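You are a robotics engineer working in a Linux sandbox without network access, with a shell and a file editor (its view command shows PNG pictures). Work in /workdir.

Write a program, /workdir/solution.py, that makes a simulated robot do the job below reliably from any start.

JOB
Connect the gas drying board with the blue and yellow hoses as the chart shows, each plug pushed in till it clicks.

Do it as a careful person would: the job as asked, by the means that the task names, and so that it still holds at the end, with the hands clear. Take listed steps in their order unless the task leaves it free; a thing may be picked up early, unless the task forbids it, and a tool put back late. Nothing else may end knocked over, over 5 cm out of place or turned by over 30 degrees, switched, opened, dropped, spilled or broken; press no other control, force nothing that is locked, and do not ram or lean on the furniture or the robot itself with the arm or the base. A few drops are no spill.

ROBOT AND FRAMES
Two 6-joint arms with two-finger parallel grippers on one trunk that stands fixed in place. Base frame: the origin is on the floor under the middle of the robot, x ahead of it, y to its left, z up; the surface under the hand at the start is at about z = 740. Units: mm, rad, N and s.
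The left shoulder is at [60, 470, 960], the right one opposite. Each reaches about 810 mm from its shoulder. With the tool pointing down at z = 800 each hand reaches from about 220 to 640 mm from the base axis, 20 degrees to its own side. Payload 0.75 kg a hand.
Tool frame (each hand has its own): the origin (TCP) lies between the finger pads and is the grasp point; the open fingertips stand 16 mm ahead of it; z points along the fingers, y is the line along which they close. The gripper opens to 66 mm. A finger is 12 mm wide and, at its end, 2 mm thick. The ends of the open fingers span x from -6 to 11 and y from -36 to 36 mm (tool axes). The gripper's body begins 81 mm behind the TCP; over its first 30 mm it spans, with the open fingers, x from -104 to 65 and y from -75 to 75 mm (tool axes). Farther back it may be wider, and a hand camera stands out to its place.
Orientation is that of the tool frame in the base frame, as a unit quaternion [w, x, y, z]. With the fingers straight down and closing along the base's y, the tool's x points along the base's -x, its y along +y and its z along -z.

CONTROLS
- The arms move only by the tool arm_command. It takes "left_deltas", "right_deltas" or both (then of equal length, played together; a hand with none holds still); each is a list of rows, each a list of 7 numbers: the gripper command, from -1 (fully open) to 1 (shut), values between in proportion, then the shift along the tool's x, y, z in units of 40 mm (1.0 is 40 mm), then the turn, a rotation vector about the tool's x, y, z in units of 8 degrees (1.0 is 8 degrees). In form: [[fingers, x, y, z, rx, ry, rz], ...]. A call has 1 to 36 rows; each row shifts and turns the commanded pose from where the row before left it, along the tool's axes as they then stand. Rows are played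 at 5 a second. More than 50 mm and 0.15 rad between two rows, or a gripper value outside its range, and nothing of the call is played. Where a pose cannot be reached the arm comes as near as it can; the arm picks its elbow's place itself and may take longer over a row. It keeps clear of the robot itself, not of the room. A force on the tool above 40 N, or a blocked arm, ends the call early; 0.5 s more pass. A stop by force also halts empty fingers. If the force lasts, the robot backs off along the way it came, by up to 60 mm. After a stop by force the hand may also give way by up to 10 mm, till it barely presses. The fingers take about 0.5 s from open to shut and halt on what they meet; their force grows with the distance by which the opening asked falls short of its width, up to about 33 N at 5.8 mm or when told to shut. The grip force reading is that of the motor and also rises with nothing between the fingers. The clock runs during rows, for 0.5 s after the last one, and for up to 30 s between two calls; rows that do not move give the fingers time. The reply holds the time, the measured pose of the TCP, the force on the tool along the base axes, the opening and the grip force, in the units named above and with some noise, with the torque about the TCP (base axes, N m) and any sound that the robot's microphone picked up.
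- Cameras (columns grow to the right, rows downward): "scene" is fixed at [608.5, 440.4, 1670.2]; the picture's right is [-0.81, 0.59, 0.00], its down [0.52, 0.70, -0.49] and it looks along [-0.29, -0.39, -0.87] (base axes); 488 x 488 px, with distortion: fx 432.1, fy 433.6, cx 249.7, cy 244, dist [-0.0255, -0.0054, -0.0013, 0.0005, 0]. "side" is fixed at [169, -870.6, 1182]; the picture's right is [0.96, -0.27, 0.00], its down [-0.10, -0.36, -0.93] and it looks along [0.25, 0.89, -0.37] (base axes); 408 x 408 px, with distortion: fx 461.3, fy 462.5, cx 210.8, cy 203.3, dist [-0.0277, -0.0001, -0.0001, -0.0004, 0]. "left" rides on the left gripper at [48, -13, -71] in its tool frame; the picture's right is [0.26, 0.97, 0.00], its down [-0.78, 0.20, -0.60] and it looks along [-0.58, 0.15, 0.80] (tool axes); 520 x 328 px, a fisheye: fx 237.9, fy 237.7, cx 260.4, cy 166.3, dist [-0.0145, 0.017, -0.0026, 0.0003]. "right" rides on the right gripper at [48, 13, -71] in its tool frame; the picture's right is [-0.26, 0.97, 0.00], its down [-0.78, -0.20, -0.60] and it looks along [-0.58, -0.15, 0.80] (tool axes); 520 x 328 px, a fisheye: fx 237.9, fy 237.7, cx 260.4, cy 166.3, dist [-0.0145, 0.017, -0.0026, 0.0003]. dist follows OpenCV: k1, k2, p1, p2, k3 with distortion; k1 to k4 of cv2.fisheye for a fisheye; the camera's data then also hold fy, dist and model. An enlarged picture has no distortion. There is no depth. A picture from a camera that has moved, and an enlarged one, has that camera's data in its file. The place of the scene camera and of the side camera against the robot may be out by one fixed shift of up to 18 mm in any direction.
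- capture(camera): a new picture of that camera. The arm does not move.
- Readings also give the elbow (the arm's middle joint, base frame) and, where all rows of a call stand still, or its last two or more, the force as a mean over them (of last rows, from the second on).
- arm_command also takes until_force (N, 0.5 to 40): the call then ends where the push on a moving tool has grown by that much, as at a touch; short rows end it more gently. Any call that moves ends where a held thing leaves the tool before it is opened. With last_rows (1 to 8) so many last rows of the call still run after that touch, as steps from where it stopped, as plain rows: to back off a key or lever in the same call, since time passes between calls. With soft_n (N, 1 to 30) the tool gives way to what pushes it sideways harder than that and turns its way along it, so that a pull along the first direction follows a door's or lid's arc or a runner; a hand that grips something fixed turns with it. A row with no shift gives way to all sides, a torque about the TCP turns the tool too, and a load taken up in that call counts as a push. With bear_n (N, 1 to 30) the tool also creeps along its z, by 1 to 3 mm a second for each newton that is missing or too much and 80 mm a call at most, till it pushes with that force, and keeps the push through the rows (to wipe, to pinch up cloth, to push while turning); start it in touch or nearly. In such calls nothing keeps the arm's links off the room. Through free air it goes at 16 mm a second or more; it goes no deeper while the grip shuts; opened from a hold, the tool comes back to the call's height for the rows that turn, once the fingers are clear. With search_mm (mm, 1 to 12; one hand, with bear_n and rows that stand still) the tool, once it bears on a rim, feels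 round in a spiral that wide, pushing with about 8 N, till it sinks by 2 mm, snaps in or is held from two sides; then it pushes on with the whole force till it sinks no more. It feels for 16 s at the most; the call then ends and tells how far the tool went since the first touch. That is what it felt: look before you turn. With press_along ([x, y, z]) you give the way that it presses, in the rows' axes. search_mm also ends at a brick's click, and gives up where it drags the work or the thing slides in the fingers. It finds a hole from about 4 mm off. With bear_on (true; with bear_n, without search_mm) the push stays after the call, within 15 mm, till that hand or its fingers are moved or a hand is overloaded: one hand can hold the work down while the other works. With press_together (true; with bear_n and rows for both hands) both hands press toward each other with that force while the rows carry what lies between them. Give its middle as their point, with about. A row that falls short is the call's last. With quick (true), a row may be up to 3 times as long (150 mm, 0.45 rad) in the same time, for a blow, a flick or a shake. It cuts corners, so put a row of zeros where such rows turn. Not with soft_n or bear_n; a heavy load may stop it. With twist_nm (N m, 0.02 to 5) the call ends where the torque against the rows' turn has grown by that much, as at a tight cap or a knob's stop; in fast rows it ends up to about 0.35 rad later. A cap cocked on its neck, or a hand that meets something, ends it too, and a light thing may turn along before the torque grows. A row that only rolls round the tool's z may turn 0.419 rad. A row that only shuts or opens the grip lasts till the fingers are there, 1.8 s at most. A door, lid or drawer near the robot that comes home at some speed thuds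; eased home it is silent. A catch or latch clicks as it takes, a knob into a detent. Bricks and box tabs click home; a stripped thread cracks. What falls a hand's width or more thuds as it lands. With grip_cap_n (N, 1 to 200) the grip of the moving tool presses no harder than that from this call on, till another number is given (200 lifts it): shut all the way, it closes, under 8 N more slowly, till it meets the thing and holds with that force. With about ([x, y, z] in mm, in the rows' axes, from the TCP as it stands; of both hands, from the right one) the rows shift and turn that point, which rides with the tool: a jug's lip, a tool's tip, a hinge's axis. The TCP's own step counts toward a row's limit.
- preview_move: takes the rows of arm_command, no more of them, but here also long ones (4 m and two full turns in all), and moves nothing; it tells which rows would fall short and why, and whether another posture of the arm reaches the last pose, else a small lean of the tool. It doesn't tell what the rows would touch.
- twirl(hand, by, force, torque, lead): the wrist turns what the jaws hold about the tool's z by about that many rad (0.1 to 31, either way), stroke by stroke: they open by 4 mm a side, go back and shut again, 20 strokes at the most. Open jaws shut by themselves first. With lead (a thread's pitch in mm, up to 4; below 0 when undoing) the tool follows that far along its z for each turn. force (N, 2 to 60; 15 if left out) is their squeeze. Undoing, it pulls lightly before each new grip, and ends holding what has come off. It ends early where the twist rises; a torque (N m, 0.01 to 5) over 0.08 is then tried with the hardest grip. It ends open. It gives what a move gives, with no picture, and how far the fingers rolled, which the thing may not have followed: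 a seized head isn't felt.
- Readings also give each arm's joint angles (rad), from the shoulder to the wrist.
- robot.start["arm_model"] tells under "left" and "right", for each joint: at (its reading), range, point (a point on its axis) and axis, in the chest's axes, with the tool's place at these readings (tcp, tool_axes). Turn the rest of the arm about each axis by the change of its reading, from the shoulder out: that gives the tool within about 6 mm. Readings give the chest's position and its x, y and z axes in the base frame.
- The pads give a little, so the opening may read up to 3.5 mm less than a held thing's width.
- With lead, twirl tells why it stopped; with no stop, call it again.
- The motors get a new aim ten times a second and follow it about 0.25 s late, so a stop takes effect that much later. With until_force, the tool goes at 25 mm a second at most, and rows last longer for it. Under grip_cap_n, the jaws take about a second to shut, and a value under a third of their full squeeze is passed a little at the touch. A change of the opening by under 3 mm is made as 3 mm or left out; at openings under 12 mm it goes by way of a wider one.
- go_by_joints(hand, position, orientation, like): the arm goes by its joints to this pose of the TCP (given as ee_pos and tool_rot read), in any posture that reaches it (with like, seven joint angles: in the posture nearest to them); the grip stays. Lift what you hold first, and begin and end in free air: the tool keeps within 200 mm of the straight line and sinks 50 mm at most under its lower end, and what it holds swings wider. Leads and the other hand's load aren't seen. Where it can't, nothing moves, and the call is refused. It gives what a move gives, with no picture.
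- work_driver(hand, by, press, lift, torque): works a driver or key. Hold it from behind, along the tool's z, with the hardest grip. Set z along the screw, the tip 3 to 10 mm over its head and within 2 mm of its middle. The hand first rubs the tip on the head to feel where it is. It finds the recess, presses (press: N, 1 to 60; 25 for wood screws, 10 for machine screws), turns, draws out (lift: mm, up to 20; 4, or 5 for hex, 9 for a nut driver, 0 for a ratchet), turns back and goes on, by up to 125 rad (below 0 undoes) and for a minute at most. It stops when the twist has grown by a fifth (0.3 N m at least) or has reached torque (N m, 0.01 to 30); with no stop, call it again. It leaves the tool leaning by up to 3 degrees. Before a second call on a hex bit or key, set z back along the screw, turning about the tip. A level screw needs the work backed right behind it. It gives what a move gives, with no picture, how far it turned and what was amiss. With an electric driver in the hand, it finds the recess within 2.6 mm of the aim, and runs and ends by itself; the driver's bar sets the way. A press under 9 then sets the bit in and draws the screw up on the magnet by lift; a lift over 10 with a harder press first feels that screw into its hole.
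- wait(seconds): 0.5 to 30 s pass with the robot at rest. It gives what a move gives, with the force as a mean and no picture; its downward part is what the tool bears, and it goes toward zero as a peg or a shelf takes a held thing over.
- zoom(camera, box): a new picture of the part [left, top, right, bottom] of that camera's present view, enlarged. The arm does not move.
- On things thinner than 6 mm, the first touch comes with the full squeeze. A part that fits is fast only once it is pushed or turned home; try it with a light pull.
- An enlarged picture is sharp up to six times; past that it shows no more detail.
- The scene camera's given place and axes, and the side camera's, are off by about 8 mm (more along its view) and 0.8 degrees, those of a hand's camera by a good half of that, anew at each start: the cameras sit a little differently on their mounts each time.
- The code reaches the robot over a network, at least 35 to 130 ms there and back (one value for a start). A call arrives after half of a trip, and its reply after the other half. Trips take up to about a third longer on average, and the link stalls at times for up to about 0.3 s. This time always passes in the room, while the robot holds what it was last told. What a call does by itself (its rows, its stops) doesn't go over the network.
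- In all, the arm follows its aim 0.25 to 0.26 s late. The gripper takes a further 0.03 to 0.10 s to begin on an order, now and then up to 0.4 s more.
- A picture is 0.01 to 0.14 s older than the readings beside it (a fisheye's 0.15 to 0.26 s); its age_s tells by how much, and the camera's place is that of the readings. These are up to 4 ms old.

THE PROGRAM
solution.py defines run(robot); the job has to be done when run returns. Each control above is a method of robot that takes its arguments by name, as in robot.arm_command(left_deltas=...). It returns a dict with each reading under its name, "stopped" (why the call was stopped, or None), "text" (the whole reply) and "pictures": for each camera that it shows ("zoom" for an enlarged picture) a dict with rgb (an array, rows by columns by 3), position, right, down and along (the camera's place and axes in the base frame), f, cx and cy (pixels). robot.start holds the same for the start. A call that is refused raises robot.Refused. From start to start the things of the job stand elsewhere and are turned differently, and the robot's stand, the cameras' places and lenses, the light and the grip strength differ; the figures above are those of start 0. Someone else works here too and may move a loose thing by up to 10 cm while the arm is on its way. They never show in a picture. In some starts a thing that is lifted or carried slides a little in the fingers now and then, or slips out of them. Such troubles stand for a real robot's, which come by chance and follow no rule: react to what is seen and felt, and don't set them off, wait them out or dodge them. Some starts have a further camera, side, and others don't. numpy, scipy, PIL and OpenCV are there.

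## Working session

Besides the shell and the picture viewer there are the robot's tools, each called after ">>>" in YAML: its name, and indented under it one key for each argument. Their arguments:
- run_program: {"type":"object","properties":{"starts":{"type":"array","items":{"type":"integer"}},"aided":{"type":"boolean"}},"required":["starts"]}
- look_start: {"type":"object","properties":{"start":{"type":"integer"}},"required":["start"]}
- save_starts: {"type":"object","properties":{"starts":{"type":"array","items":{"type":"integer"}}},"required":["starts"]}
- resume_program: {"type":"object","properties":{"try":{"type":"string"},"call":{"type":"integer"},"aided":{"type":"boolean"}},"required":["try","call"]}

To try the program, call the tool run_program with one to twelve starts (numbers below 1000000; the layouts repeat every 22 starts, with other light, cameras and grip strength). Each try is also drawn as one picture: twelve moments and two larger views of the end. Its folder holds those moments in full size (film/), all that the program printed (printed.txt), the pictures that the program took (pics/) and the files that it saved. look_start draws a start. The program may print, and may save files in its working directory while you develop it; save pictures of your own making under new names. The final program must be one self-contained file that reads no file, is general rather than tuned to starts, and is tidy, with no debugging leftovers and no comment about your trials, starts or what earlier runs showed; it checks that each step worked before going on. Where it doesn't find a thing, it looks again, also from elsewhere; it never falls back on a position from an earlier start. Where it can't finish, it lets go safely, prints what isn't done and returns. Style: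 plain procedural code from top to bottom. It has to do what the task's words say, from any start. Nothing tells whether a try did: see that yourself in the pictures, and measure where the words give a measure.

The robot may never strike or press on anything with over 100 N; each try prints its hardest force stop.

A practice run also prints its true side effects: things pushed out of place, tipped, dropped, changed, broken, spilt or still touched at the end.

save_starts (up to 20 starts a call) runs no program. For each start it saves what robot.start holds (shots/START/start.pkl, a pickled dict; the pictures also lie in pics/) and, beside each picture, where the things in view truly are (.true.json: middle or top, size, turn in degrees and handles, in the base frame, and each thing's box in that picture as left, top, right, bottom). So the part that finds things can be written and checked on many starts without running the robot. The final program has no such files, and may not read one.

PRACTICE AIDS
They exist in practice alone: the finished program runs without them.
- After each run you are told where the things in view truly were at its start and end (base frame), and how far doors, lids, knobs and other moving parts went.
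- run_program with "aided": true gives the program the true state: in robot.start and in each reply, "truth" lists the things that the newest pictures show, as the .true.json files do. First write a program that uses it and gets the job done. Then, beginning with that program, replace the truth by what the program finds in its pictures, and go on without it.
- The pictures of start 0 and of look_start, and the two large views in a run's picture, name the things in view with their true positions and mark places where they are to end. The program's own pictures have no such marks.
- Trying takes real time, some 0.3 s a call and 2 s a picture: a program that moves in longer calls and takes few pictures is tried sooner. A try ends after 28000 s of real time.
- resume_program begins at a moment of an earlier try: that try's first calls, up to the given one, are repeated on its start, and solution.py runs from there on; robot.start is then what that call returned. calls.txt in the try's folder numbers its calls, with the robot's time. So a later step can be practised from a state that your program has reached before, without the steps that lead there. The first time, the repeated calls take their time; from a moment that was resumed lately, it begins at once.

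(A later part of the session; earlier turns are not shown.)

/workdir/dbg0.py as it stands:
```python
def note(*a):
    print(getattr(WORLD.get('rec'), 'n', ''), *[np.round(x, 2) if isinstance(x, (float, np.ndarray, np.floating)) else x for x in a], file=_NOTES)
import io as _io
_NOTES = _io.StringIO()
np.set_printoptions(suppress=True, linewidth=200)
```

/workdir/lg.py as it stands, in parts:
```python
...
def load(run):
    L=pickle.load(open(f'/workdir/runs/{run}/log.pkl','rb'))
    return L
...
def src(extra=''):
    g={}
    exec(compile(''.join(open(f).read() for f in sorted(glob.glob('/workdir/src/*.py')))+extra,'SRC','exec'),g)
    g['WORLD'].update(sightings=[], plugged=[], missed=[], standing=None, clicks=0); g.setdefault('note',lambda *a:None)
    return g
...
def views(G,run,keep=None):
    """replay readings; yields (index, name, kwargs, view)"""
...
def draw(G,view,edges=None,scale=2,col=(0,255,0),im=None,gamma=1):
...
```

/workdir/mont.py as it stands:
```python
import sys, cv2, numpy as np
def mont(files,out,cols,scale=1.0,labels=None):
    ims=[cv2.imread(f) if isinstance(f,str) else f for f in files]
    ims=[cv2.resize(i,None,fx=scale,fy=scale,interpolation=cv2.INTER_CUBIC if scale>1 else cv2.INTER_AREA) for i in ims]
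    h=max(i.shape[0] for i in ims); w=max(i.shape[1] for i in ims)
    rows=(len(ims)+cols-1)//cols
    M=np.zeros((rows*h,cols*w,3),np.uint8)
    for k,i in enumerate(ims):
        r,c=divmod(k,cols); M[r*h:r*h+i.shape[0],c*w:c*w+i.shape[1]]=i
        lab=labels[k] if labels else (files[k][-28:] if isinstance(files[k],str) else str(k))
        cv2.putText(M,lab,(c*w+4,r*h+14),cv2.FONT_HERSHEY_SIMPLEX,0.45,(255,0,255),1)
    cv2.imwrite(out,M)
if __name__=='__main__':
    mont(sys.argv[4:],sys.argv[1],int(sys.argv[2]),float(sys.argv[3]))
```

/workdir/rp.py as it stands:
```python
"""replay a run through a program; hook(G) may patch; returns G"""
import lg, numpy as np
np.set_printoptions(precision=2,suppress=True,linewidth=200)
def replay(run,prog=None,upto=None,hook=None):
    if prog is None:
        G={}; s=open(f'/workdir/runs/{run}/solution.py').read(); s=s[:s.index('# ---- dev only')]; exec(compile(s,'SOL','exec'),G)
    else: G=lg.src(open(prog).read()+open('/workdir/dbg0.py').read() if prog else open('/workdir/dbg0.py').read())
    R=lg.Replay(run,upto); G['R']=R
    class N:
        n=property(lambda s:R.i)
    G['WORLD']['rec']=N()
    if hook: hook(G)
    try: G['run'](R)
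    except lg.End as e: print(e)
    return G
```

View /workdir/v/a.png

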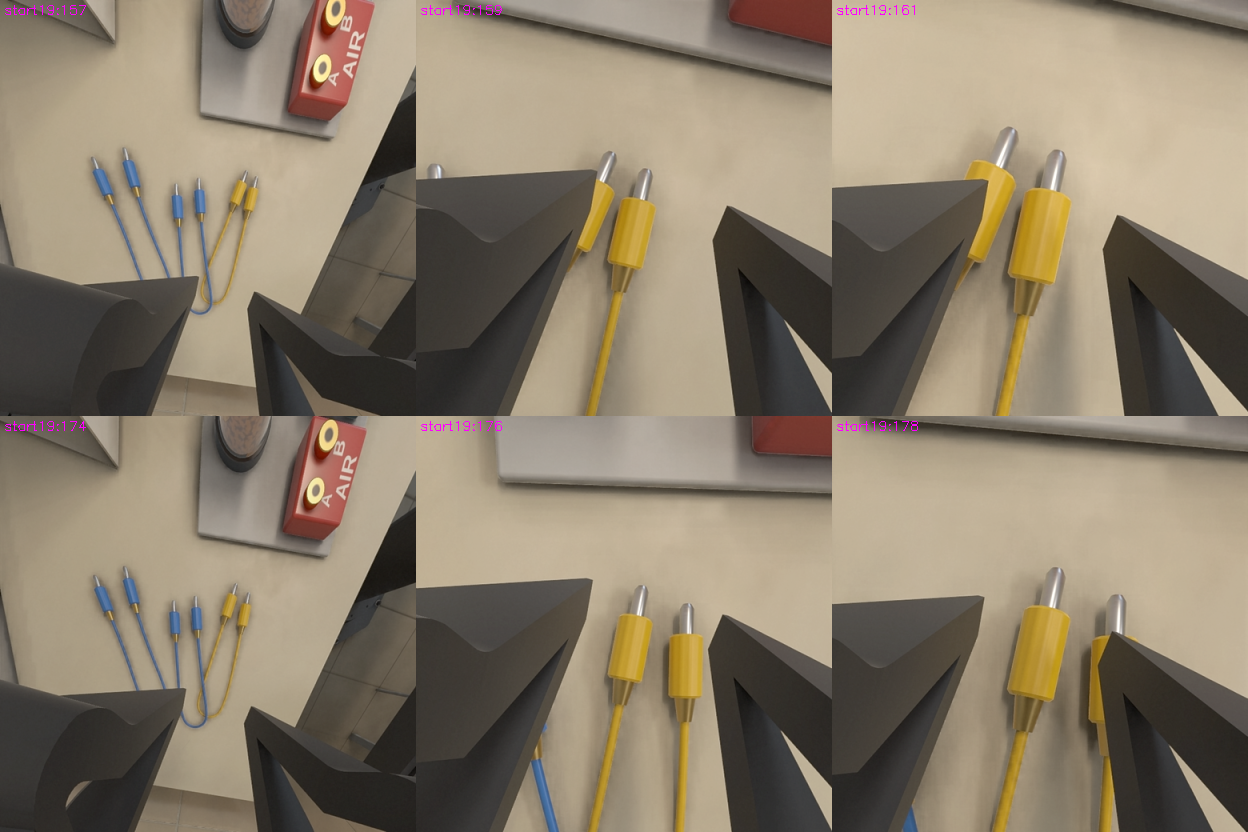

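```bash
cd /workdir && cat > t25.py <<'E'
import re,glob
for run in sorted(glob.glob('runs/02[56]*')):
    T=open(run+'/notes.txt').read().split('\n'); out=[];down=None
    for l in T:
        w=l.split()
        if len(w)<2: continue
        if w[1]=='down': down=[float(x) for x in re.findall(r'-?\d+\.?\d*',l.split('down')[1])]
        elif w[1]=='held' and down:
            v=[float(x) for x in re.findall(r'-?\d+\.?\d*',l.split(w[2],1)[1])]
            out.append(f'{w[2][0]} dz{down[2]:.1f} F{down[5]:.0f} x{v[2]:.1f} z{v[4]:.1f}'); down=None
    print(run[5:],' | '.join(out))
E
python t25.py; python - <<'E'
import json,glob
print(glob.glob('/workdir/shots/3/*')); 
f=glob.glob('/workdir/shots/3/**/*scene*.true.json',recursive=True)[0]
d=json.load(open(f)); print(json.dumps(d)[:2500])
E
cat lg.py
```

```text
025_start12 l dz1.4 F12 x-1.6 z1.6 | r dz0.9 F13 x-1.9 z1.0 | l dz1.7 F11 x-1.4 z1.8 | l dz1.4 F19 x-1.2 z0.2 | l dz5.9 F14 x-2.8 z0.9 | r dz2.7 F16 x-2.7 z1.9 | r dz2.5 F20 x-2.7 z0.6
025_start7 l dz1.4 F16 x-1.1 z-0.2 | r dz2.3 F18 x-1.6 z-0.9 | l dz1.6 F8 x-0.3 z0.9 | l dz1.9 F10 x-3.4 z-0.7 | l dz1.3 F19 x-3.5 z-0.2
026_start1 l dz1.3 F7 x-1.2 z0.2 | r dz6.0 F16 x-6.8 z-0.3 | l dz1.3 F7 x-1.3 z0.0 | l dz1.4 F6 x-1.3 z0.3 | l dz7.3 F12 x-4.8 z-0.4 | r dz5.3 F16 x-6.0 z-0.0 | r dz5.1 F14 x-6.0 z-0.0
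026_start17 l dz2.9 F8 x-1.8 z-0.6 | r dz1.9 F11 x-1.8 z-0.6 | l dz1.9 F8 x-1.0 z0.6 | l dz2.2 F7 x-1.0 z-0.8 | l dz4.8 F9 x-2.6 z-0.5 | r dz3.4 F13 x-2.4 z-0.1 | r dz2.0 F7 x-1.9 z0.9
026_start19 l dz1.4 F5 x-1.6 z1.5 | r dz1.7 F7 x-1.7 z0.9 | l dz2.1 F5 x-2.1 z2.6 | l dz1.3 F6 x-1.7 z2.4 | l dz1.2 F6 x-1.8 z2.7 | r dz1.4 F10 x-1.7 z0.3 | r dz1.6 F7 x-1.8 z0.9
026_start2 l dz1.2 F11 x-1.6 z-0.6 | r dz2.3 F8 x-2.2 z0.8 | l dz5.1 F11 x-4.0 z0.7 | l dz1.6 F6 x-1.9 z-0.1 | l dz1.7 F7 x-2.5 z-0.4 | r dz2.7 F12 x-2.5 z-1.1 | r dz2.5 F7 x-2.5 z0.0
026_start20 l dz1.8 F8 x-1.8 z2.0 | r dz1.5 F9 x-1.7 z0.7 | l dz1.7 F6 x-1.7 z2.2 | l dz1.9 F10 x-1.9 z1.8 | l dz6.8 F12 x-5.0 z2.2 | r dz1.4 F9 x-1.6 z0.9 | r dz1.4 F6 x-1.7 z0.4
026_start7 l dz1.5 F9 x-1.2 z0.0 | r dz1.7 F11 x-1.5 z-0.8 | l dz0.6 F6 x-1.0 z-0.8 | l dz1.8 F5 x-3.7 z-0.8 | l dz1.7 F10 x-1.5 z-0.8 | r dz1.9 F5 x-1.5 z-0.3 | r dz4.4 F10 x-2.8 z2.5
['/workdir/shots/3/start.pkl', '/workdir/shots/3/pics']
{"time_s": 0.0, "things": [{"name": "blue gas hose", "centre": [406.0, 299.0, 743.0], "corners": [[426.0, 356.0, 742.0], [396.0, 359.0, 742.0], [379.0, 227.0, 747.0], [419.0, 223.0, 747.0]], "top_z": 747.0, "box": [203, 168, 226, 198]}, {"name": "blue hose plug", "centre": [377.0, 205.0, 747.0], "size": [14.0, 14.0, 49.0], "yaw": 170.0, "tilt": 90, "foot_top_z": [740.0, 754.0], "box": [206, 198, 214, 211]}, {"name": "blue hose plug", "centre": [417.0, 201.0, 747.0], "size": [14.0, 14.0, 49.0], "yaw": -1.0, "tilt": 90, "foot_top_z": [740.0, 754.0], "box": [224, 196, 231, 210]}, {"name": "blue gas hose", "centre": [428.0, -399.0, 743.0], "corners": [[460.0, -451.0, 742.0], [426.0, -322.0, 747.0], [388.0, -334.0, 747.0], [431.0, -460.0, 742.0]], "top_z": 747.0, "box": [288, 389, 366, 476]}, {"name": "blue hose plug", "centre":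 [381.0, -312.0, 747.0], "size": [14.0, 14.0, 49.0], "yaw": 20.0, "tilt": 90, "foot_top_z": [740.0, 754.0], "box": [270, 379, 291, 404]}, {"name": "blue hose plug", "centre": [420.0, -301.0, 747.0], "size": [14.0, 14.0, 49.0], "yaw": -166.0, "tilt": 90, "foot_top_z": [740.0, 754.0], "box": [291, 367, 311, 392]}, {"name": "blue gas hose", "centre": [547.0, 370.0, 743.0], "corners": [[569.0, 297.0, 747.0], [561.0, 429.0, 742.0], [531.0, 429.0, 742.0], [529.0, 296.0, 747.0]], "top_z": 747.0, "box": [248, 148, 278, 174]}, {"name": "blue hose plug", "centre": [530.0, 273.0, 747.0], "size": [14.0, 14.0, 49.0], "yaw": 177.0, "tilt": 90, "foot_top_z": [740.0, 754.0], "box": [261, 173, 270, 185]}, {"name": "blue hose plug", "centre": [570.0, 274.0, 747.0], "size": [14.0, 14.0, 49.0], "yaw": 6.0, "tilt": 90, "foot_top_z": [740.0, 754.0], "box": [276, 171, 286, 183]}, {"name": "blue gas hose", "centre": [586.0, -408.0, 743.0], "corners": [[609.0, -465.0, 742.0], [597.0, -333.0, 747.0], [557.0, -338.0, 747.0], [579.0, -469.0, 742.0]], "top_z": 747.0, "box": [391, 370, 467, 455]}, {"name": "blue hose plug", "centre": [554.0, -315.0, 747.0], "size": [14.0, 14.0, 49.0], "yaw": 10.0, "tilt": 90, "foot_top_z": [740.0, 754.0], "box": [374, 355, 394, 380]}, {"name": "blue hose plug", "centre": [594.0, -310.0, 747.0], "size": [14.0, 14.0, 49.0], "yaw": -176.0, "tilt": 90, "foot_top_z": [740.0, 754.0], "box": [395, 348, 416, 373]}, {"name": "blue gas hose", "centre": [659.0, 347.0, 743.0], "corners": [[684.0, 275.0, 747.0], [671.0, 407.0, 742.0], [641.0, 405.0, 742.0], [644.0, 273.0, 747.0]], "top_z": 747.0, "box": [290, 147, 324, 173]}, {"name": "blue hose 
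import pickle, cv2, numpy as np, glob
def load(run):
    L=pickle.load(open(f'/workdir/runs/{run}/log.pkl','rb'))
    return L
def dec(reply):
    r=dict(reply); r['pictures']={c:dict(p,rgb=cv2.imdecode(np.frombuffer(p['rgb'],np.uint8),1)) for c,p in reply.get('pictures',{}).items()}
    return r
def src(extra=''):
    g={}
    exec(compile(''.join(open(f).read() for f in sorted(glob.glob('/workdir/src/*.py')))+extra,'SRC','exec'),g)
    g['WORLD'].update(sightings=[], plugged=[], missed=[], standing=None, clicks=0); g.setdefault('note',lambda *a:None)
    return g
class Fake:
    def __init__(s,start): s.start=start
def views(G,run,keep=None):
    """replay readings; yields (index, name, kwargs, view)"""
    L=load(run); G['read_arms'](Fake(dec(L[0][2]))); out=[]
    for i,(n,k,r) in enumerate(L):
        if isinstance(r,tuple): continue
        G['take_readings'](r)
        if n in('capture','zoom') and k['camera'] in('left','right') and (keep is None or i in keep):
            p=list(dec(r)['pictures'].values())[0]
            v=G['make_view'](k['camera'],p); v['i']=i; v['width']=G['ARM'][k['camera']]['width']; out.append(v)
    return out
def draw(G,view,edges=None,scale=2,col=(0,255,0),im=None,gamma=1):
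    if im is None:
        im=(255*(view['rgb']/255)**gamma).astype(np.uint8)[:,:,::-1]
        im=cv2.resize(im,None,fx=scale,fy=scale,interpolation=cv2.INTER_CUBIC)
    if edges is not None and len(edges):
        px=G['project'](view,edges[:,:3])
        for p,z in zip((px+0.5)*scale-0.5,edges[:,2]):
            if z>10 and abs(p).max()<1e4: cv2.circle(im,(int(p[0]*16),int(p[1]*16)),14,col,-1,cv2.LINE_AA,4)
    return im
class End(Exception): pass
class Replay:
    class Refused(Exception): pass
    def __init__(s,run,upto=None): s.L=load(run); s.start=dec(s.L[0][2]); s.i=0; s.upto=upto or len(s.L)-1
    def __getattr__(s,n):
        def f(**k):
            if s.i>=s.upto: raise End('end of log')
            s.i+=1; m,kk,r=s.L[s.i]
            if m!=n: raise End(f'call {s.i}: log has {m}, program asks {n}')
            if isinstance(r,tuple): raise s.Refused(r[1])
            return dec(r)
        return f
```

```bash
cd /workdir && cp -r src src_ctx4 && cat > t26.py <<'E'
# forces opposing the direction during steer, in the replays
import rp,sys,numpy as np
for run in sys.argv[1:]:
    out=[]
    def hook(G):
        st=G['steer']; pl=G['play']; cur=[None]
        def steer(robot,hand,point,goal,frame,direction,tol):
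            cur[0]=(hand,direction,[]); r=st(robot,hand,point,goal,frame,direction,tol); out.append((G['R'].i,max(cur[0][2],default=0),r)); cur[0]=None; return r
        def play(*a,**k):
            r=pl(*a,**k)
            if cur[0]: cur[0][2].append(-G['ARM'][cur[0][0]]['force']@cur[0][1])
            return r
        G['steer']=steer; G['play']=play
    G=rp.replay(run,hook=hook)
    f=np.array([o[1] for o in out]); print(run,np.percentile(f,[50,90,100]),[(o[0],round(o[1],1),round(o[2],1)) for o in out if o[1]>14 or o[2]>1.6])
E
(timeout 560 python t26.py 026_start1 > o1.txt 2>&1 &) ; timeout 560 python t26.py 026_start2; sleep 5; cat o1.txt; grep -h " down " runs/026*/notes.txt | awk '{print}' | sed 's/[][]/ /g' | awk '{printf "%.1f,%.1f ", $3,$4}'
```

```text
026_start2 [ 4.6  10.33 12.72] [(60, np.float64(3.3), np.float64(1.9)), (148, np.float64(3.0), np.float64(1.7)), (174, np.float64(4.3), np.float64(1.9)), (183, np.float64(4.8), np.float64(2.5)), (196, np.float64(5.2), np.float64(2.3)), (255, np.float64(3.0), np.float64(2.4))]
026_start1 [ 4.35  9.88 11.36] [(481, np.float64(3.5), np.float64(1.6))]
-0.6,-0.1 0.6,0.1 0.2,-0.1 -0.5,-0.3 1.2,-0.6 -0.5,0.5 1.0,-0.1 0.6,-0.3 0.3,-0.4 -0.5,-0.7 1.6,-0.1 -0.5,-0.4 -0.0,-0.1 1.0,0.7 -0.1,0.1 -0.7,0.1 2.5,-1.5 -0.6,-0.9 -0.3,0.2 -0.4,-0.2 -1.2,-0.4 0.2,0.2 -1.1,-0.6 2.3,1.6 3.7,-2.1 0.9,-0.3 0.4,-0.1 0.1,-0.4 0.6,0.7 0.2,-0.7 0.9,0.4 0.3,-1.0 -0.8,-0.2 0.3,-0.9 -1.9,-0.1 -0.3,0.3 -0.9,-1.3 -0.5,0.1 1.7,-1.1 -0.4,-0.3 -0.6,0.8 -0.9,0.3 1.2,4.7 
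```

```bash
cd /workdir && awk '$1>=140 && $1<=222' runs/026_start2/notes.txt | grep -v "held\|socket" | cut -c1-120; python - <<'E'
import lg,numpy as np
np.set_printoptions(suppress=True,precision=3,linewidth=200)
L=lg.load('026_start2')
for i in range(169,197):
    n,k,r=L[i]
    if n=='arm_command': print(i,len(k['right_deltas']),np.array(r['right_joint angles'])[[0,1,3,4,5,6]],r['right_ee_pos'],r['right_wrist_force'])
E
```

```text
140 ----- ['CARBON OUT', 'OUTLET CELL'] ['left', 'right']
143 tip [-0.85 -1.53 16.73]
146 steer 1.38 [-0.73  1.17  5.26]
147 tip [-0.72  1.02  5.23]
148 steer 1.69 [-1.01  1.36  0.9 ]
148 ----- ['CARBON OUT', 'OUTLET CELL'] ['left', 'right']
151 tip [ 0.76 -1.71 18.83]
153 steer 0.97 [-0.97  0.03  5.76]
154 tip [-0.88 -0.01  5.57]
156 steer 0.7 [ 0.43  0.56 -0.09]
157 sunk [ 0.21 -0.23 -3.19] [-11.34  14.67   7.36]
158 bear 8 [-5.29  6.56  7.73] [-0.12  0.13 -3.37] 0
159 bear 13 [ 1.33 -2.5  10.37] [-0.43  0.02 -6.89] 0
160 bear 18 [ 1.66 -1.69 19.22] [-0.45 -0.16 -8.38] 0
161 bear 22 [ 1.71 -2.84 22.26] [-0.4  -0.26 -8.85] 0
162 bear 25 [ 5.09 -9.   25.85] [-0.44 -0.27 -9.24] 0
163 bear 28 [ 3.16 -3.66 27.26] [-0.49 -0.41 -9.45] 0
164 bear 31 [ 10.34 -11.4   28.51] [ -0.34  -0.65 -13.46] 1
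168 ----- ['OUTLET CELL'] ['right']
171 tip [-1.26 -0.58 15.06]
174 steer 1.9 [0.27 1.89 5.98]
175 tip [-0.36  1.98  5.98]
175 fresh start [ 0.36 -1.98 -3.48] 1.21
179 fresh start [ 0.55 -0.98  0.21] 1.04
183 steer 2.49 [0.21 2.48 2.25]
183 ----- ['OUTLET CELL'] ['right']
186 tip [ 1.59 -0.39 17.18]
187 steer 0.3 [ 0.3  -0.01  7.96]
188 tip [0.05 0.15 8.12]
190 fresh start [ 0.44 -1.17 -0.12] 1.05
193 fresh start [-0.9  -2.49 -2.08] 1.21
196 steer 2.33 [0.32 2.31 3.55]
196 ----- ['OUTLET CELL'] ['right']
199 tip [ 1.78  0.4  17.15]
202 fresh start [ 1.39 -1.63  1.94] 2.15
204 steer 0.71 [ 0.49 -0.52  9.22]
205 tip [ 0.47 -0.42  9.39]
206 fresh start [-0.04 -2.07 -1.31] 1.27
209 fresh start [-0.2  -1.58 -0.32] 0.99
213 steer 1.39 [-0.2   1.37  2.59]
214 sunk [ 0.38  1.2  -1.04] [ -8.28 -11.66  12.63]
215 bear 8 [-2.9  -2.37  9.06] [ 0.92 -0.15 -4.28] 0
216 bear 13 [-0.19  2.66 11.8 ] [ 1.01 -0.4  -7.23] 0
217 bear 18 [-1.87 -0.74 22.04] [ 1.18 -0.62 -8.95] 0
218 bear 22 [-4.03 -4.62 24.34] [ 1.28 -0.54 -9.26] 0
219 bear 25 [-2.62 -3.72 25.23] [ 1.21 -0.65 -9.46] 0
220 bear 28 [ 0.69  1.03 23.34] [  1.26  -0.45 -13.38] 1
169 35 [ 1.052  0.545  1.812 -1.34   0.883  2.11 ] [430.2, -125.0, 859.4] [0.7, 2.9, 3.4]
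170 8 [ 1.054  0.595  1.826 -1.408  0.873  2.208] [429.7, -126.0, 837.6] [-4.9, -8.3, 4.2]
172 3 [ 1.054  0.614  1.815 -1.421  0.871  2.218] [431.1, -124.1, 831.0] [-4.7, -8.7, 3.9]
173 2 [ 1.054  0.618  1.815 -1.428  0.871  2.225] [431.5, -123.6, 830.5] [-3.1, -4.2, 3.4]
174 2 [ 1.054  0.623  1.815 -1.431  0.871  2.234] [431.2, -123.6, 828.6] [-1.5, -3.4, 4.3]
176 8 [ 1.052  0.62   1.817 -1.417  0.88   2.22 ] [430.9, -127.4, 828.8] [-5.3, -7.5, 4.4]
177 2 [ 1.052  0.627  1.813 -1.426  0.873  2.227] [431.1, -124.9, 826.8] [-3.7, -6.0, 3.9]
178 2 [ 1.052  0.63   1.813 -1.428  0.869  2.222] [431.1, -124.4, 825.0] [-5.3, -8.0, 3.5]
179 2 [ 1.052  0.63   1.812 -1.428  0.869  2.222] [431.2, -124.2, 825.0] [-5.2, -7.8, 3.2]
180 8 [ 1.049  0.618  1.819 -1.422  0.874  2.222] [432.3, -127.7, 829.7] [-5.6, -7.7, 4.8]
181 3 [ 1.056  0.63   1.815 -1.426  0.874  2.234] [429.8, -125.2, 824.6] [-5.1, -8.5, 4.8]
182 2 [ 1.056  0.634  1.812 -1.44   0.876  2.239] [431.2, -123.1, 825.4] [-4.2, -7.2, 4.8]
183 2 [ 1.056  0.635  1.812 -1.445  0.876  2.243] [431.6, -122.9, 824.9] [-2.9, -3.3, 3.9]
184 3 [ 1.056  0.569  1.82  -1.354  0.878  2.126] [427.4, -126.4, 846.4] [7.1, 9.4, -7.8]
185 8 [ 1.049  0.593  1.819 -1.408  0.874  2.201] [432.5, -125.9, 839.8] [-4.5, -8.4, 4.6]
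187 3 [ 1.051  0.616  1.813 -1.415  0.873  2.213] [431.4, -125.3, 830.7] [-4.8, -7.7, 4.6]
189 3 [ 1.054  0.63   1.81  -1.421  0.873  2.224] [430.9, -124.5, 825.3] [-5.5, -7.6, 4.0]
190 2 [ 1.054  0.63   1.81  -1.422  0.873  2.224] [431.0, -124.2, 825.3] [-4.3, -8.3, 5.2]
191 8 [ 1.052  0.621  1.808 -1.412  0.876  2.213] [431.5, -124.5, 829.6] [-3.9, -7.6, 3.8]
192 2 [ 1.052  0.627  1.808 -1.421  0.874  2.22 ] [431.7, -123.8, 827.7] [-2.6, -3.4, 3.2]
193 2 [ 1.052  0.628  1.808 -1.428  0.873  2.229] [432.2, -123.1, 827.2] [0.1, 1.6, 3.8]
194 8 [ 1.051  0.623  1.819 -1.407  0.878  2.206] [430.3, -128.8, 826.4] [-6.0, -8.1, 4.7]
195 2 [ 1.051  0.627  1.813 -1.414  0.869  2.215] [431.1, -126.3, 825.4] [-5.3, -8.1, 4.6]
196 2 [ 1.052  0.63   1.81  -1.431  0.869  2.232] [431.7, -123.3, 826.2] [-3.5, -5.6, 5.0]
```

```bash
cd /workdir && cat > t27.py <<'E'
import rp,sys,numpy as np
for run in sys.argv[1:]:
    out=[]
    def hook(G):
        adv=G['advance']; tg=G['table_grasps']; last=[None]
        def table_grasps(h,p):
            r=tg(h,p); last[0]=r[0] if r else None; return r
        def advance(robot,hand,point,d,dist):
            z0=G['apply'](G['pose_now'](hand),point)[2]; q0=G['ARM'][hand]['read'].copy(); c0=G['ARM'][hand]['command'].copy()
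            r=adv(robot,hand,point,d,dist)
            if point is G['GRIP'][0]: print(run,G['R'].i,hand,'twist,lean',np.array(last[0][1:])*57.3,'asked %.1f went %.1f'%(dist,z0-G['apply'](G['pose_now'](hand),point)[2]),G['ARM'][hand]['force'],(G['ARM'][hand]['command']-c0)*1000,(G['ARM'][hand]['read']-q0)*1000,G['pose_now'](hand)[0])
            return r
        G['advance']=advance; G['table_grasps']=table_grasps
    G=rp.replay(run,hook=hook)
E
(timeout 560 python t27.py 026_start1 > o1.txt 2>&1 &) ; timeout 560 python t27.py 026_start20; sleep 8; cat o1.txt
```

```text
026_start20 40 left twist,lean [0. 0.] asked 9.8 went 8.2 [-9.55  2.38  8.08] [  0.84  25.05  -5.43  12.51 -11.52 -18.26] [ -0.04  21.13  -2.73  16.18  -9.41 -27.  ] [487.54 300.82 756.95]
026_start20 103 right twist,lean [0. 0.] asked 8.3 went 7.1 [-10.12  -3.57   8.52] [  0.41  19.96  -3.92   6.24 -11.5  -11.7 ] [ 0.01 16.97 -1.59  4.86 -4.51 -7.  ] [ 459.22 -245.06  755.68]
026_start20 166 left twist,lean [0. 0.] asked 11.0 went 9.6 [-4.33  0.94  5.92] [  1.24  31.09  -6.43  16.82 -13.69 -23.95] [ -0.09  28.24  -5.25  25.04 -13.23 -37.  ] [436.53 302.57 757.07]
026_start20 252 left twist,lean [0. 0.] asked 8.7 went 7.1 [-6.67  3.68  9.74] [  1.49  28.67  -6.65  18.11  -9.82 -24.  ] [ -0.36  22.27  -0.64  15.61  -4.44 -26.  ] [363.97 289.37 757.05]
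026_start20 321 left twist,lean [  0. -15.] asked 10.0 went 3.5 [-21.94   3.95  12.19] [  0.26  20.27  -6.14   4.07 -11.    -9.37] [ -0.93  13.06 -10.8    8.86  -0.5   -4.  ] [653.4  293.88 761.97]
026_start20 389 right twist,lean [0. 0.] asked 9.4 went 8.3 [-13.03  -5.21   8.81] [  0.43  21.29  -4.52   7.02 -11.81 -12.59] [ -1.17  18.19  -1.06   6.56  -2.78 -13.  ] [ 502.22 -225.79  754.83]
026_start20 447 right twist,lean [0. 0.] asked 10.9 went 9.7 [-6.15 -4.01  6.01] [  1.24  31.15  -6.36  16.36 -14.14 -23.63] [  1.11  27.75  -4.39  15.07 -10.29 -24.  ] [ 369.86 -219.84  755.7 ]
026_start1 42 left twist,lean [0. 0.] asked 8.7 went 7.7 [-6.37  2.26  6.63] [  0.57  22.59  -4.41   8.03 -12.65 -14.  ] [ -0.32  19.31  -1.16   9.22 -10.48 -17.  ] [417.97 256.01 753.66]
026_start1 105 right twist,lean [0. 0.] asked 10.0 went 4.3 [-11.85  -5.82  16.31] [  0.9   26.46  -5.93  13.07 -12.09 -19.11] [ -1.59  12.79  -1.95  14.03  -3.12 -19.  ] [ 458.33 -278.64  756.77]
026_start1 169 left twist,lean [0. 0.] asked 9.6 went 8.6 [-6.83  2.38  6.76] [  0.62  23.97  -4.87   9.2  -12.81 -15.39] [  0.8   19.96  -0.65  12.63 -15.54 -21.  ] [469.99 279.06 753.85]
026_start1 250 left twist,lean [0. 0.] asked 8.8 went 7.7 [-11.1    2.29   5.91] [  0.32  19.22  -4.48   5.26 -10.79 -10.39] [ 0.12 19.14 -8.18  4.8  -5.45 -9.  ] [557.75 274.37 753.27]
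026_start1 315 left twist,lean [ 10. -20.] asked 7.1 went 0.1 [-15.59   5.34  11.78] [ 0.27 15.19 -5.93  4.14 -7.04 -6.96] [-0.44  3.77 -6.9  -0.14  2.66 -1.  ] [654.33 209.12 758.37]
026_start1 398 right twist,lean [0. 0.] asked 8.9 went 4.0 [-10.57  -4.22  15.84] [  0.81  24.53  -4.97  10.86 -12.54 -16.83] [ -2.59  12.73  -1.22  10.67   0.32 -21.  ] [ 422.65 -288.93  756.79]
026_start1 461 right twist,lean [0. 0.] asked 10.8 went 6.0 [-11.65  -4.82  13.5 ] [  0.58  24.83  -5.61   9.55 -12.87 -15.59] [ -2.09  14.01  -1.29  11.81  -7.6  -12.  ] [ 535.82 -272.97  756.62]
```

```bash
cd /workdir && cat > t28.py <<'E'
import lg,sys,numpy as np,cv2
from mont import mont
np.set_printoptions(suppress=True,precision=1,linewidth=200)
ims=[];lab=[]
for run in sys.argv[1:]:
    G=lg.src(); V=lg.views(G,run,keep=range(0,31))
    for hand in('left','right'):
        res=[]
        for v in [v for v in V if v['hand']==hand][:6]:
            G['ARM'][hand]['seat']=G['ARM'][hand]['mount']; G['ARM'][hand]['width']=v['width']
            ok=G['seat_camera'](v); d=G['ARM'][hand]['seat'][0]-G['ARM'][hand]['mount'][0]; res.append(str(d) if ok else 'FAIL')
            if run=='026_start1' and len(res)<=2:
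                corners = [(G['FINGER'] + [0, v["width"] / 2, 0]) * [1, side, 1] for side in (1, -1)]
                edges = np.vstack([G['stroke'](a, b, 1.0)[1:-1] for finger in corners for a, b in zip(finger, finger[1:])])
                ims.append(lg.draw(G,v,G['moved'](edges,G['invert'](G['ARM'][hand]['seat'])),gamma=0.6)); lab.append(hand+str(v['i']))
        print(run,hand,*res)
if ims: mont(ims,'v/a.png',2,0.7,lab)
E
python t28.py 026_start1 026_start2 026_start7 026_start17 026_start19 026_start20 025_start12
```

```text
026_start1 left [-7.6  2.   5.9] [-7.6  2.   6. ] [-7.6  2.   5.9] [-7.6  2.   5.8] [-7.7  2.   5.7] [-7.6  2.1  6.2]
026_start1 right [ 1.1 -4.9  5.5] [ 3.8 -2.  -3.7] [ 3.8 -2.  -3.7] [ 3.8 -2.1 -3.8] [ 3.8 -2.1 -3.5] [ 3.8 -2.  -3.7]
026_start2 left [-6.6  0.2 -1.7] [-6.6  0.2 -1.6] [-6.7  0.2 -1.5] [-6.6  0.2 -1.7] [-6.6  0.2 -1.6] [-6.6  0.2 -1.6]
026_start2 right [1.9 1.  2.2] [1.9 0.9 2.1] [1.9 1.  2.2] [1.9 1.  2.2] [1.9 0.9 2.2] [1.9 1.  2.2]
026_start7 left [-0.6  6.   5.6] [-0.6  6.   5.5] [-0.5  6.1  5.5] [-0.6  6.1  5.7] [-0.6  6.   5.5] [-0.5  6.   5.8]
026_start7 right [ 1.6 -0.9  5.3] [ 1.6 -0.9  5.3] [ 1.6 -0.9  5.3] [ 1.6 -0.9  5.3] [ 1.6 -0.9  5.3] [ 1.6 -0.9  5.3]
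026_start17 left [-0.3 -0.4 -1.8] [-0.3 -0.4 -1.8] [-0.3 -0.4 -1.9] [-0.3 -0.3 -1.9] [-0.3 -0.4 -1.6] [-0.3 -0.3 -1.6]
026_start17 right [-0.1  1.4 -4.5] [-0.1  1.4 -4.4] [-0.1  1.4 -4.4] [-0.1  1.4 -4.4] [-0.1  1.4 -4.5] [-0.1  1.4 -4.4]
026_start19 left [-8.   2.4  1.5] [-8.   2.4  1.5] [-8.1  2.4  1.6] [-8.   2.4  1.4] [-8.   2.4  1.5] [-8.1  2.4  1.6]
026_start19 right [ 0.  -0.9  1.6] [ 0.1 -0.8  1.6] [ 0.  -0.8  1.6] [ 0.  -0.9  1.6] [ 0.1 -0.8  1.6] [ 0.  -0.9  1.5]
026_start20 left [-8.1  0.2 -1.6] [-8.2  0.2 -1.7] [-8.1  0.2 -1.5] [-8.1  0.2 -1.5] [-8.2  0.2 -1.4] [-8.2  0.1 -1.9]
026_start20 right [-1.2  3.3 -5.7] [-1.1  3.3 -5.8] [-1.2  3.3 -5.6] [-1.2  3.3 -5.7] [-1.2  3.3 -5.6] [-1.2  3.3 -5.6]
025_start12 left [-3.2  2.6 -3.2] [-3.2  2.6 -3. ] [-3.2  2.7 -3.1] [-3.2  2.7 -3. ] [-3.2  2.6 -3.1] [-3.2  2.7 -3. ]
025_start12 right [ 2.2  2.5 -1.9] [ 2.2  2.5 -1.9] [ 2.3  2.4 -1.8] [ 2.2  2.5 -1.9] [ 2.3  2.5 -1.8] [ 2.2  2.5 -1.8]
```

```bash
cd /workdir && cat > t29.py <<'E'
import lg,numpy as np
G=lg.src(); V=lg.views(G,'026_start2',keep=[])
print(G['ARM']['left']['limits'],G['ARM']['right']['limits'])
G['WORLD']['place']=np.array([420,20,0.]); G['WORLD']['board']=G['board_at'](G['WORLD']['place'])
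print('az ',*['%3d'%a for a in range(0,360,30)])
for x,y in [(320,0),(340,300),(450,300),(550,300),(650,300),(720,300),(450,450),(600,450),(350,500),(460,50),(460,150)]:
    row=[]
    for a in range(0,360,30):
        plug=(np.array([x,y,747.+(9 if x==460 else 0)]),G['frame_along'](G['heading'](a*np.pi/180),G['UP']))
        g=G['table_grasps']('left',plug); row.append('%3d'%(g[0][0]*57.3) if g else '  -')
    print((x,y),*row)
E
python t29.py; python - <<'E'
import sys; sys.path.insert(0,'/workdir')
import cv2
from mont import mont
import glob
ims=[cv2.imread(sorted(glob.glob(f'/workdir/runs/026_start{s}/pics/*scene.png'))[-1]) for s in (1,19)]
ims=[cv2.resize(i,None,fx=1.3,fy=1.3,interpolation=cv2.INTER_CUBIC) for i in ims]
mont(ims,'/workdir/v/a.png',2,1,['1','19'])
E
```

```text
[[-3.05433  3.05433]
 [-1.81514  1.22173]
 [ 0.03491  3.10669]
 [-3.05433  3.05433]
 [-1.8326   2.19911]
 [-3.05433  3.05433]] [[-3.05433  3.05433]
 [-1.81514  1.22173]
 [ 0.03491  3.10669]
 [-3.05433  3.05433]
 [-1.8326   2.19911]
 [-3.05433  3.05433]]
az    0  30  60  90 120 150 180 210 240 270 300 330
(320, 0)   -   -  17   0  12   0   0   0  12  34   -   -
(340, 300)   0   0   0   0   0  13   0   0   0   0  21   0
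(450, 300)   0   0   0   0   0   9   0   0  12  34   6   0
(550, 300)   -  12   0   0   0   8   4   0  25   6  25   -
(650, 300)   -   -  21   6   0   0   0   0   9   -   -   -
(720, 300)   -   -   -  25   9   0   0   9  25   -   -   -
(450, 450)   0   0   0   0   0   0   9   0   0   0   0   0
(600, 450)   -  34  12   0   0   0  12   0   0   0  12   -
(350, 500)   0   0   0   0   0   0  12   4   0   0   0   0
(460, 50)   -   -   -   -   -   -   -   -   -   -   -   -
(460, 150)   -  25   5   4  18   -   -   -   -   -   -   -
```

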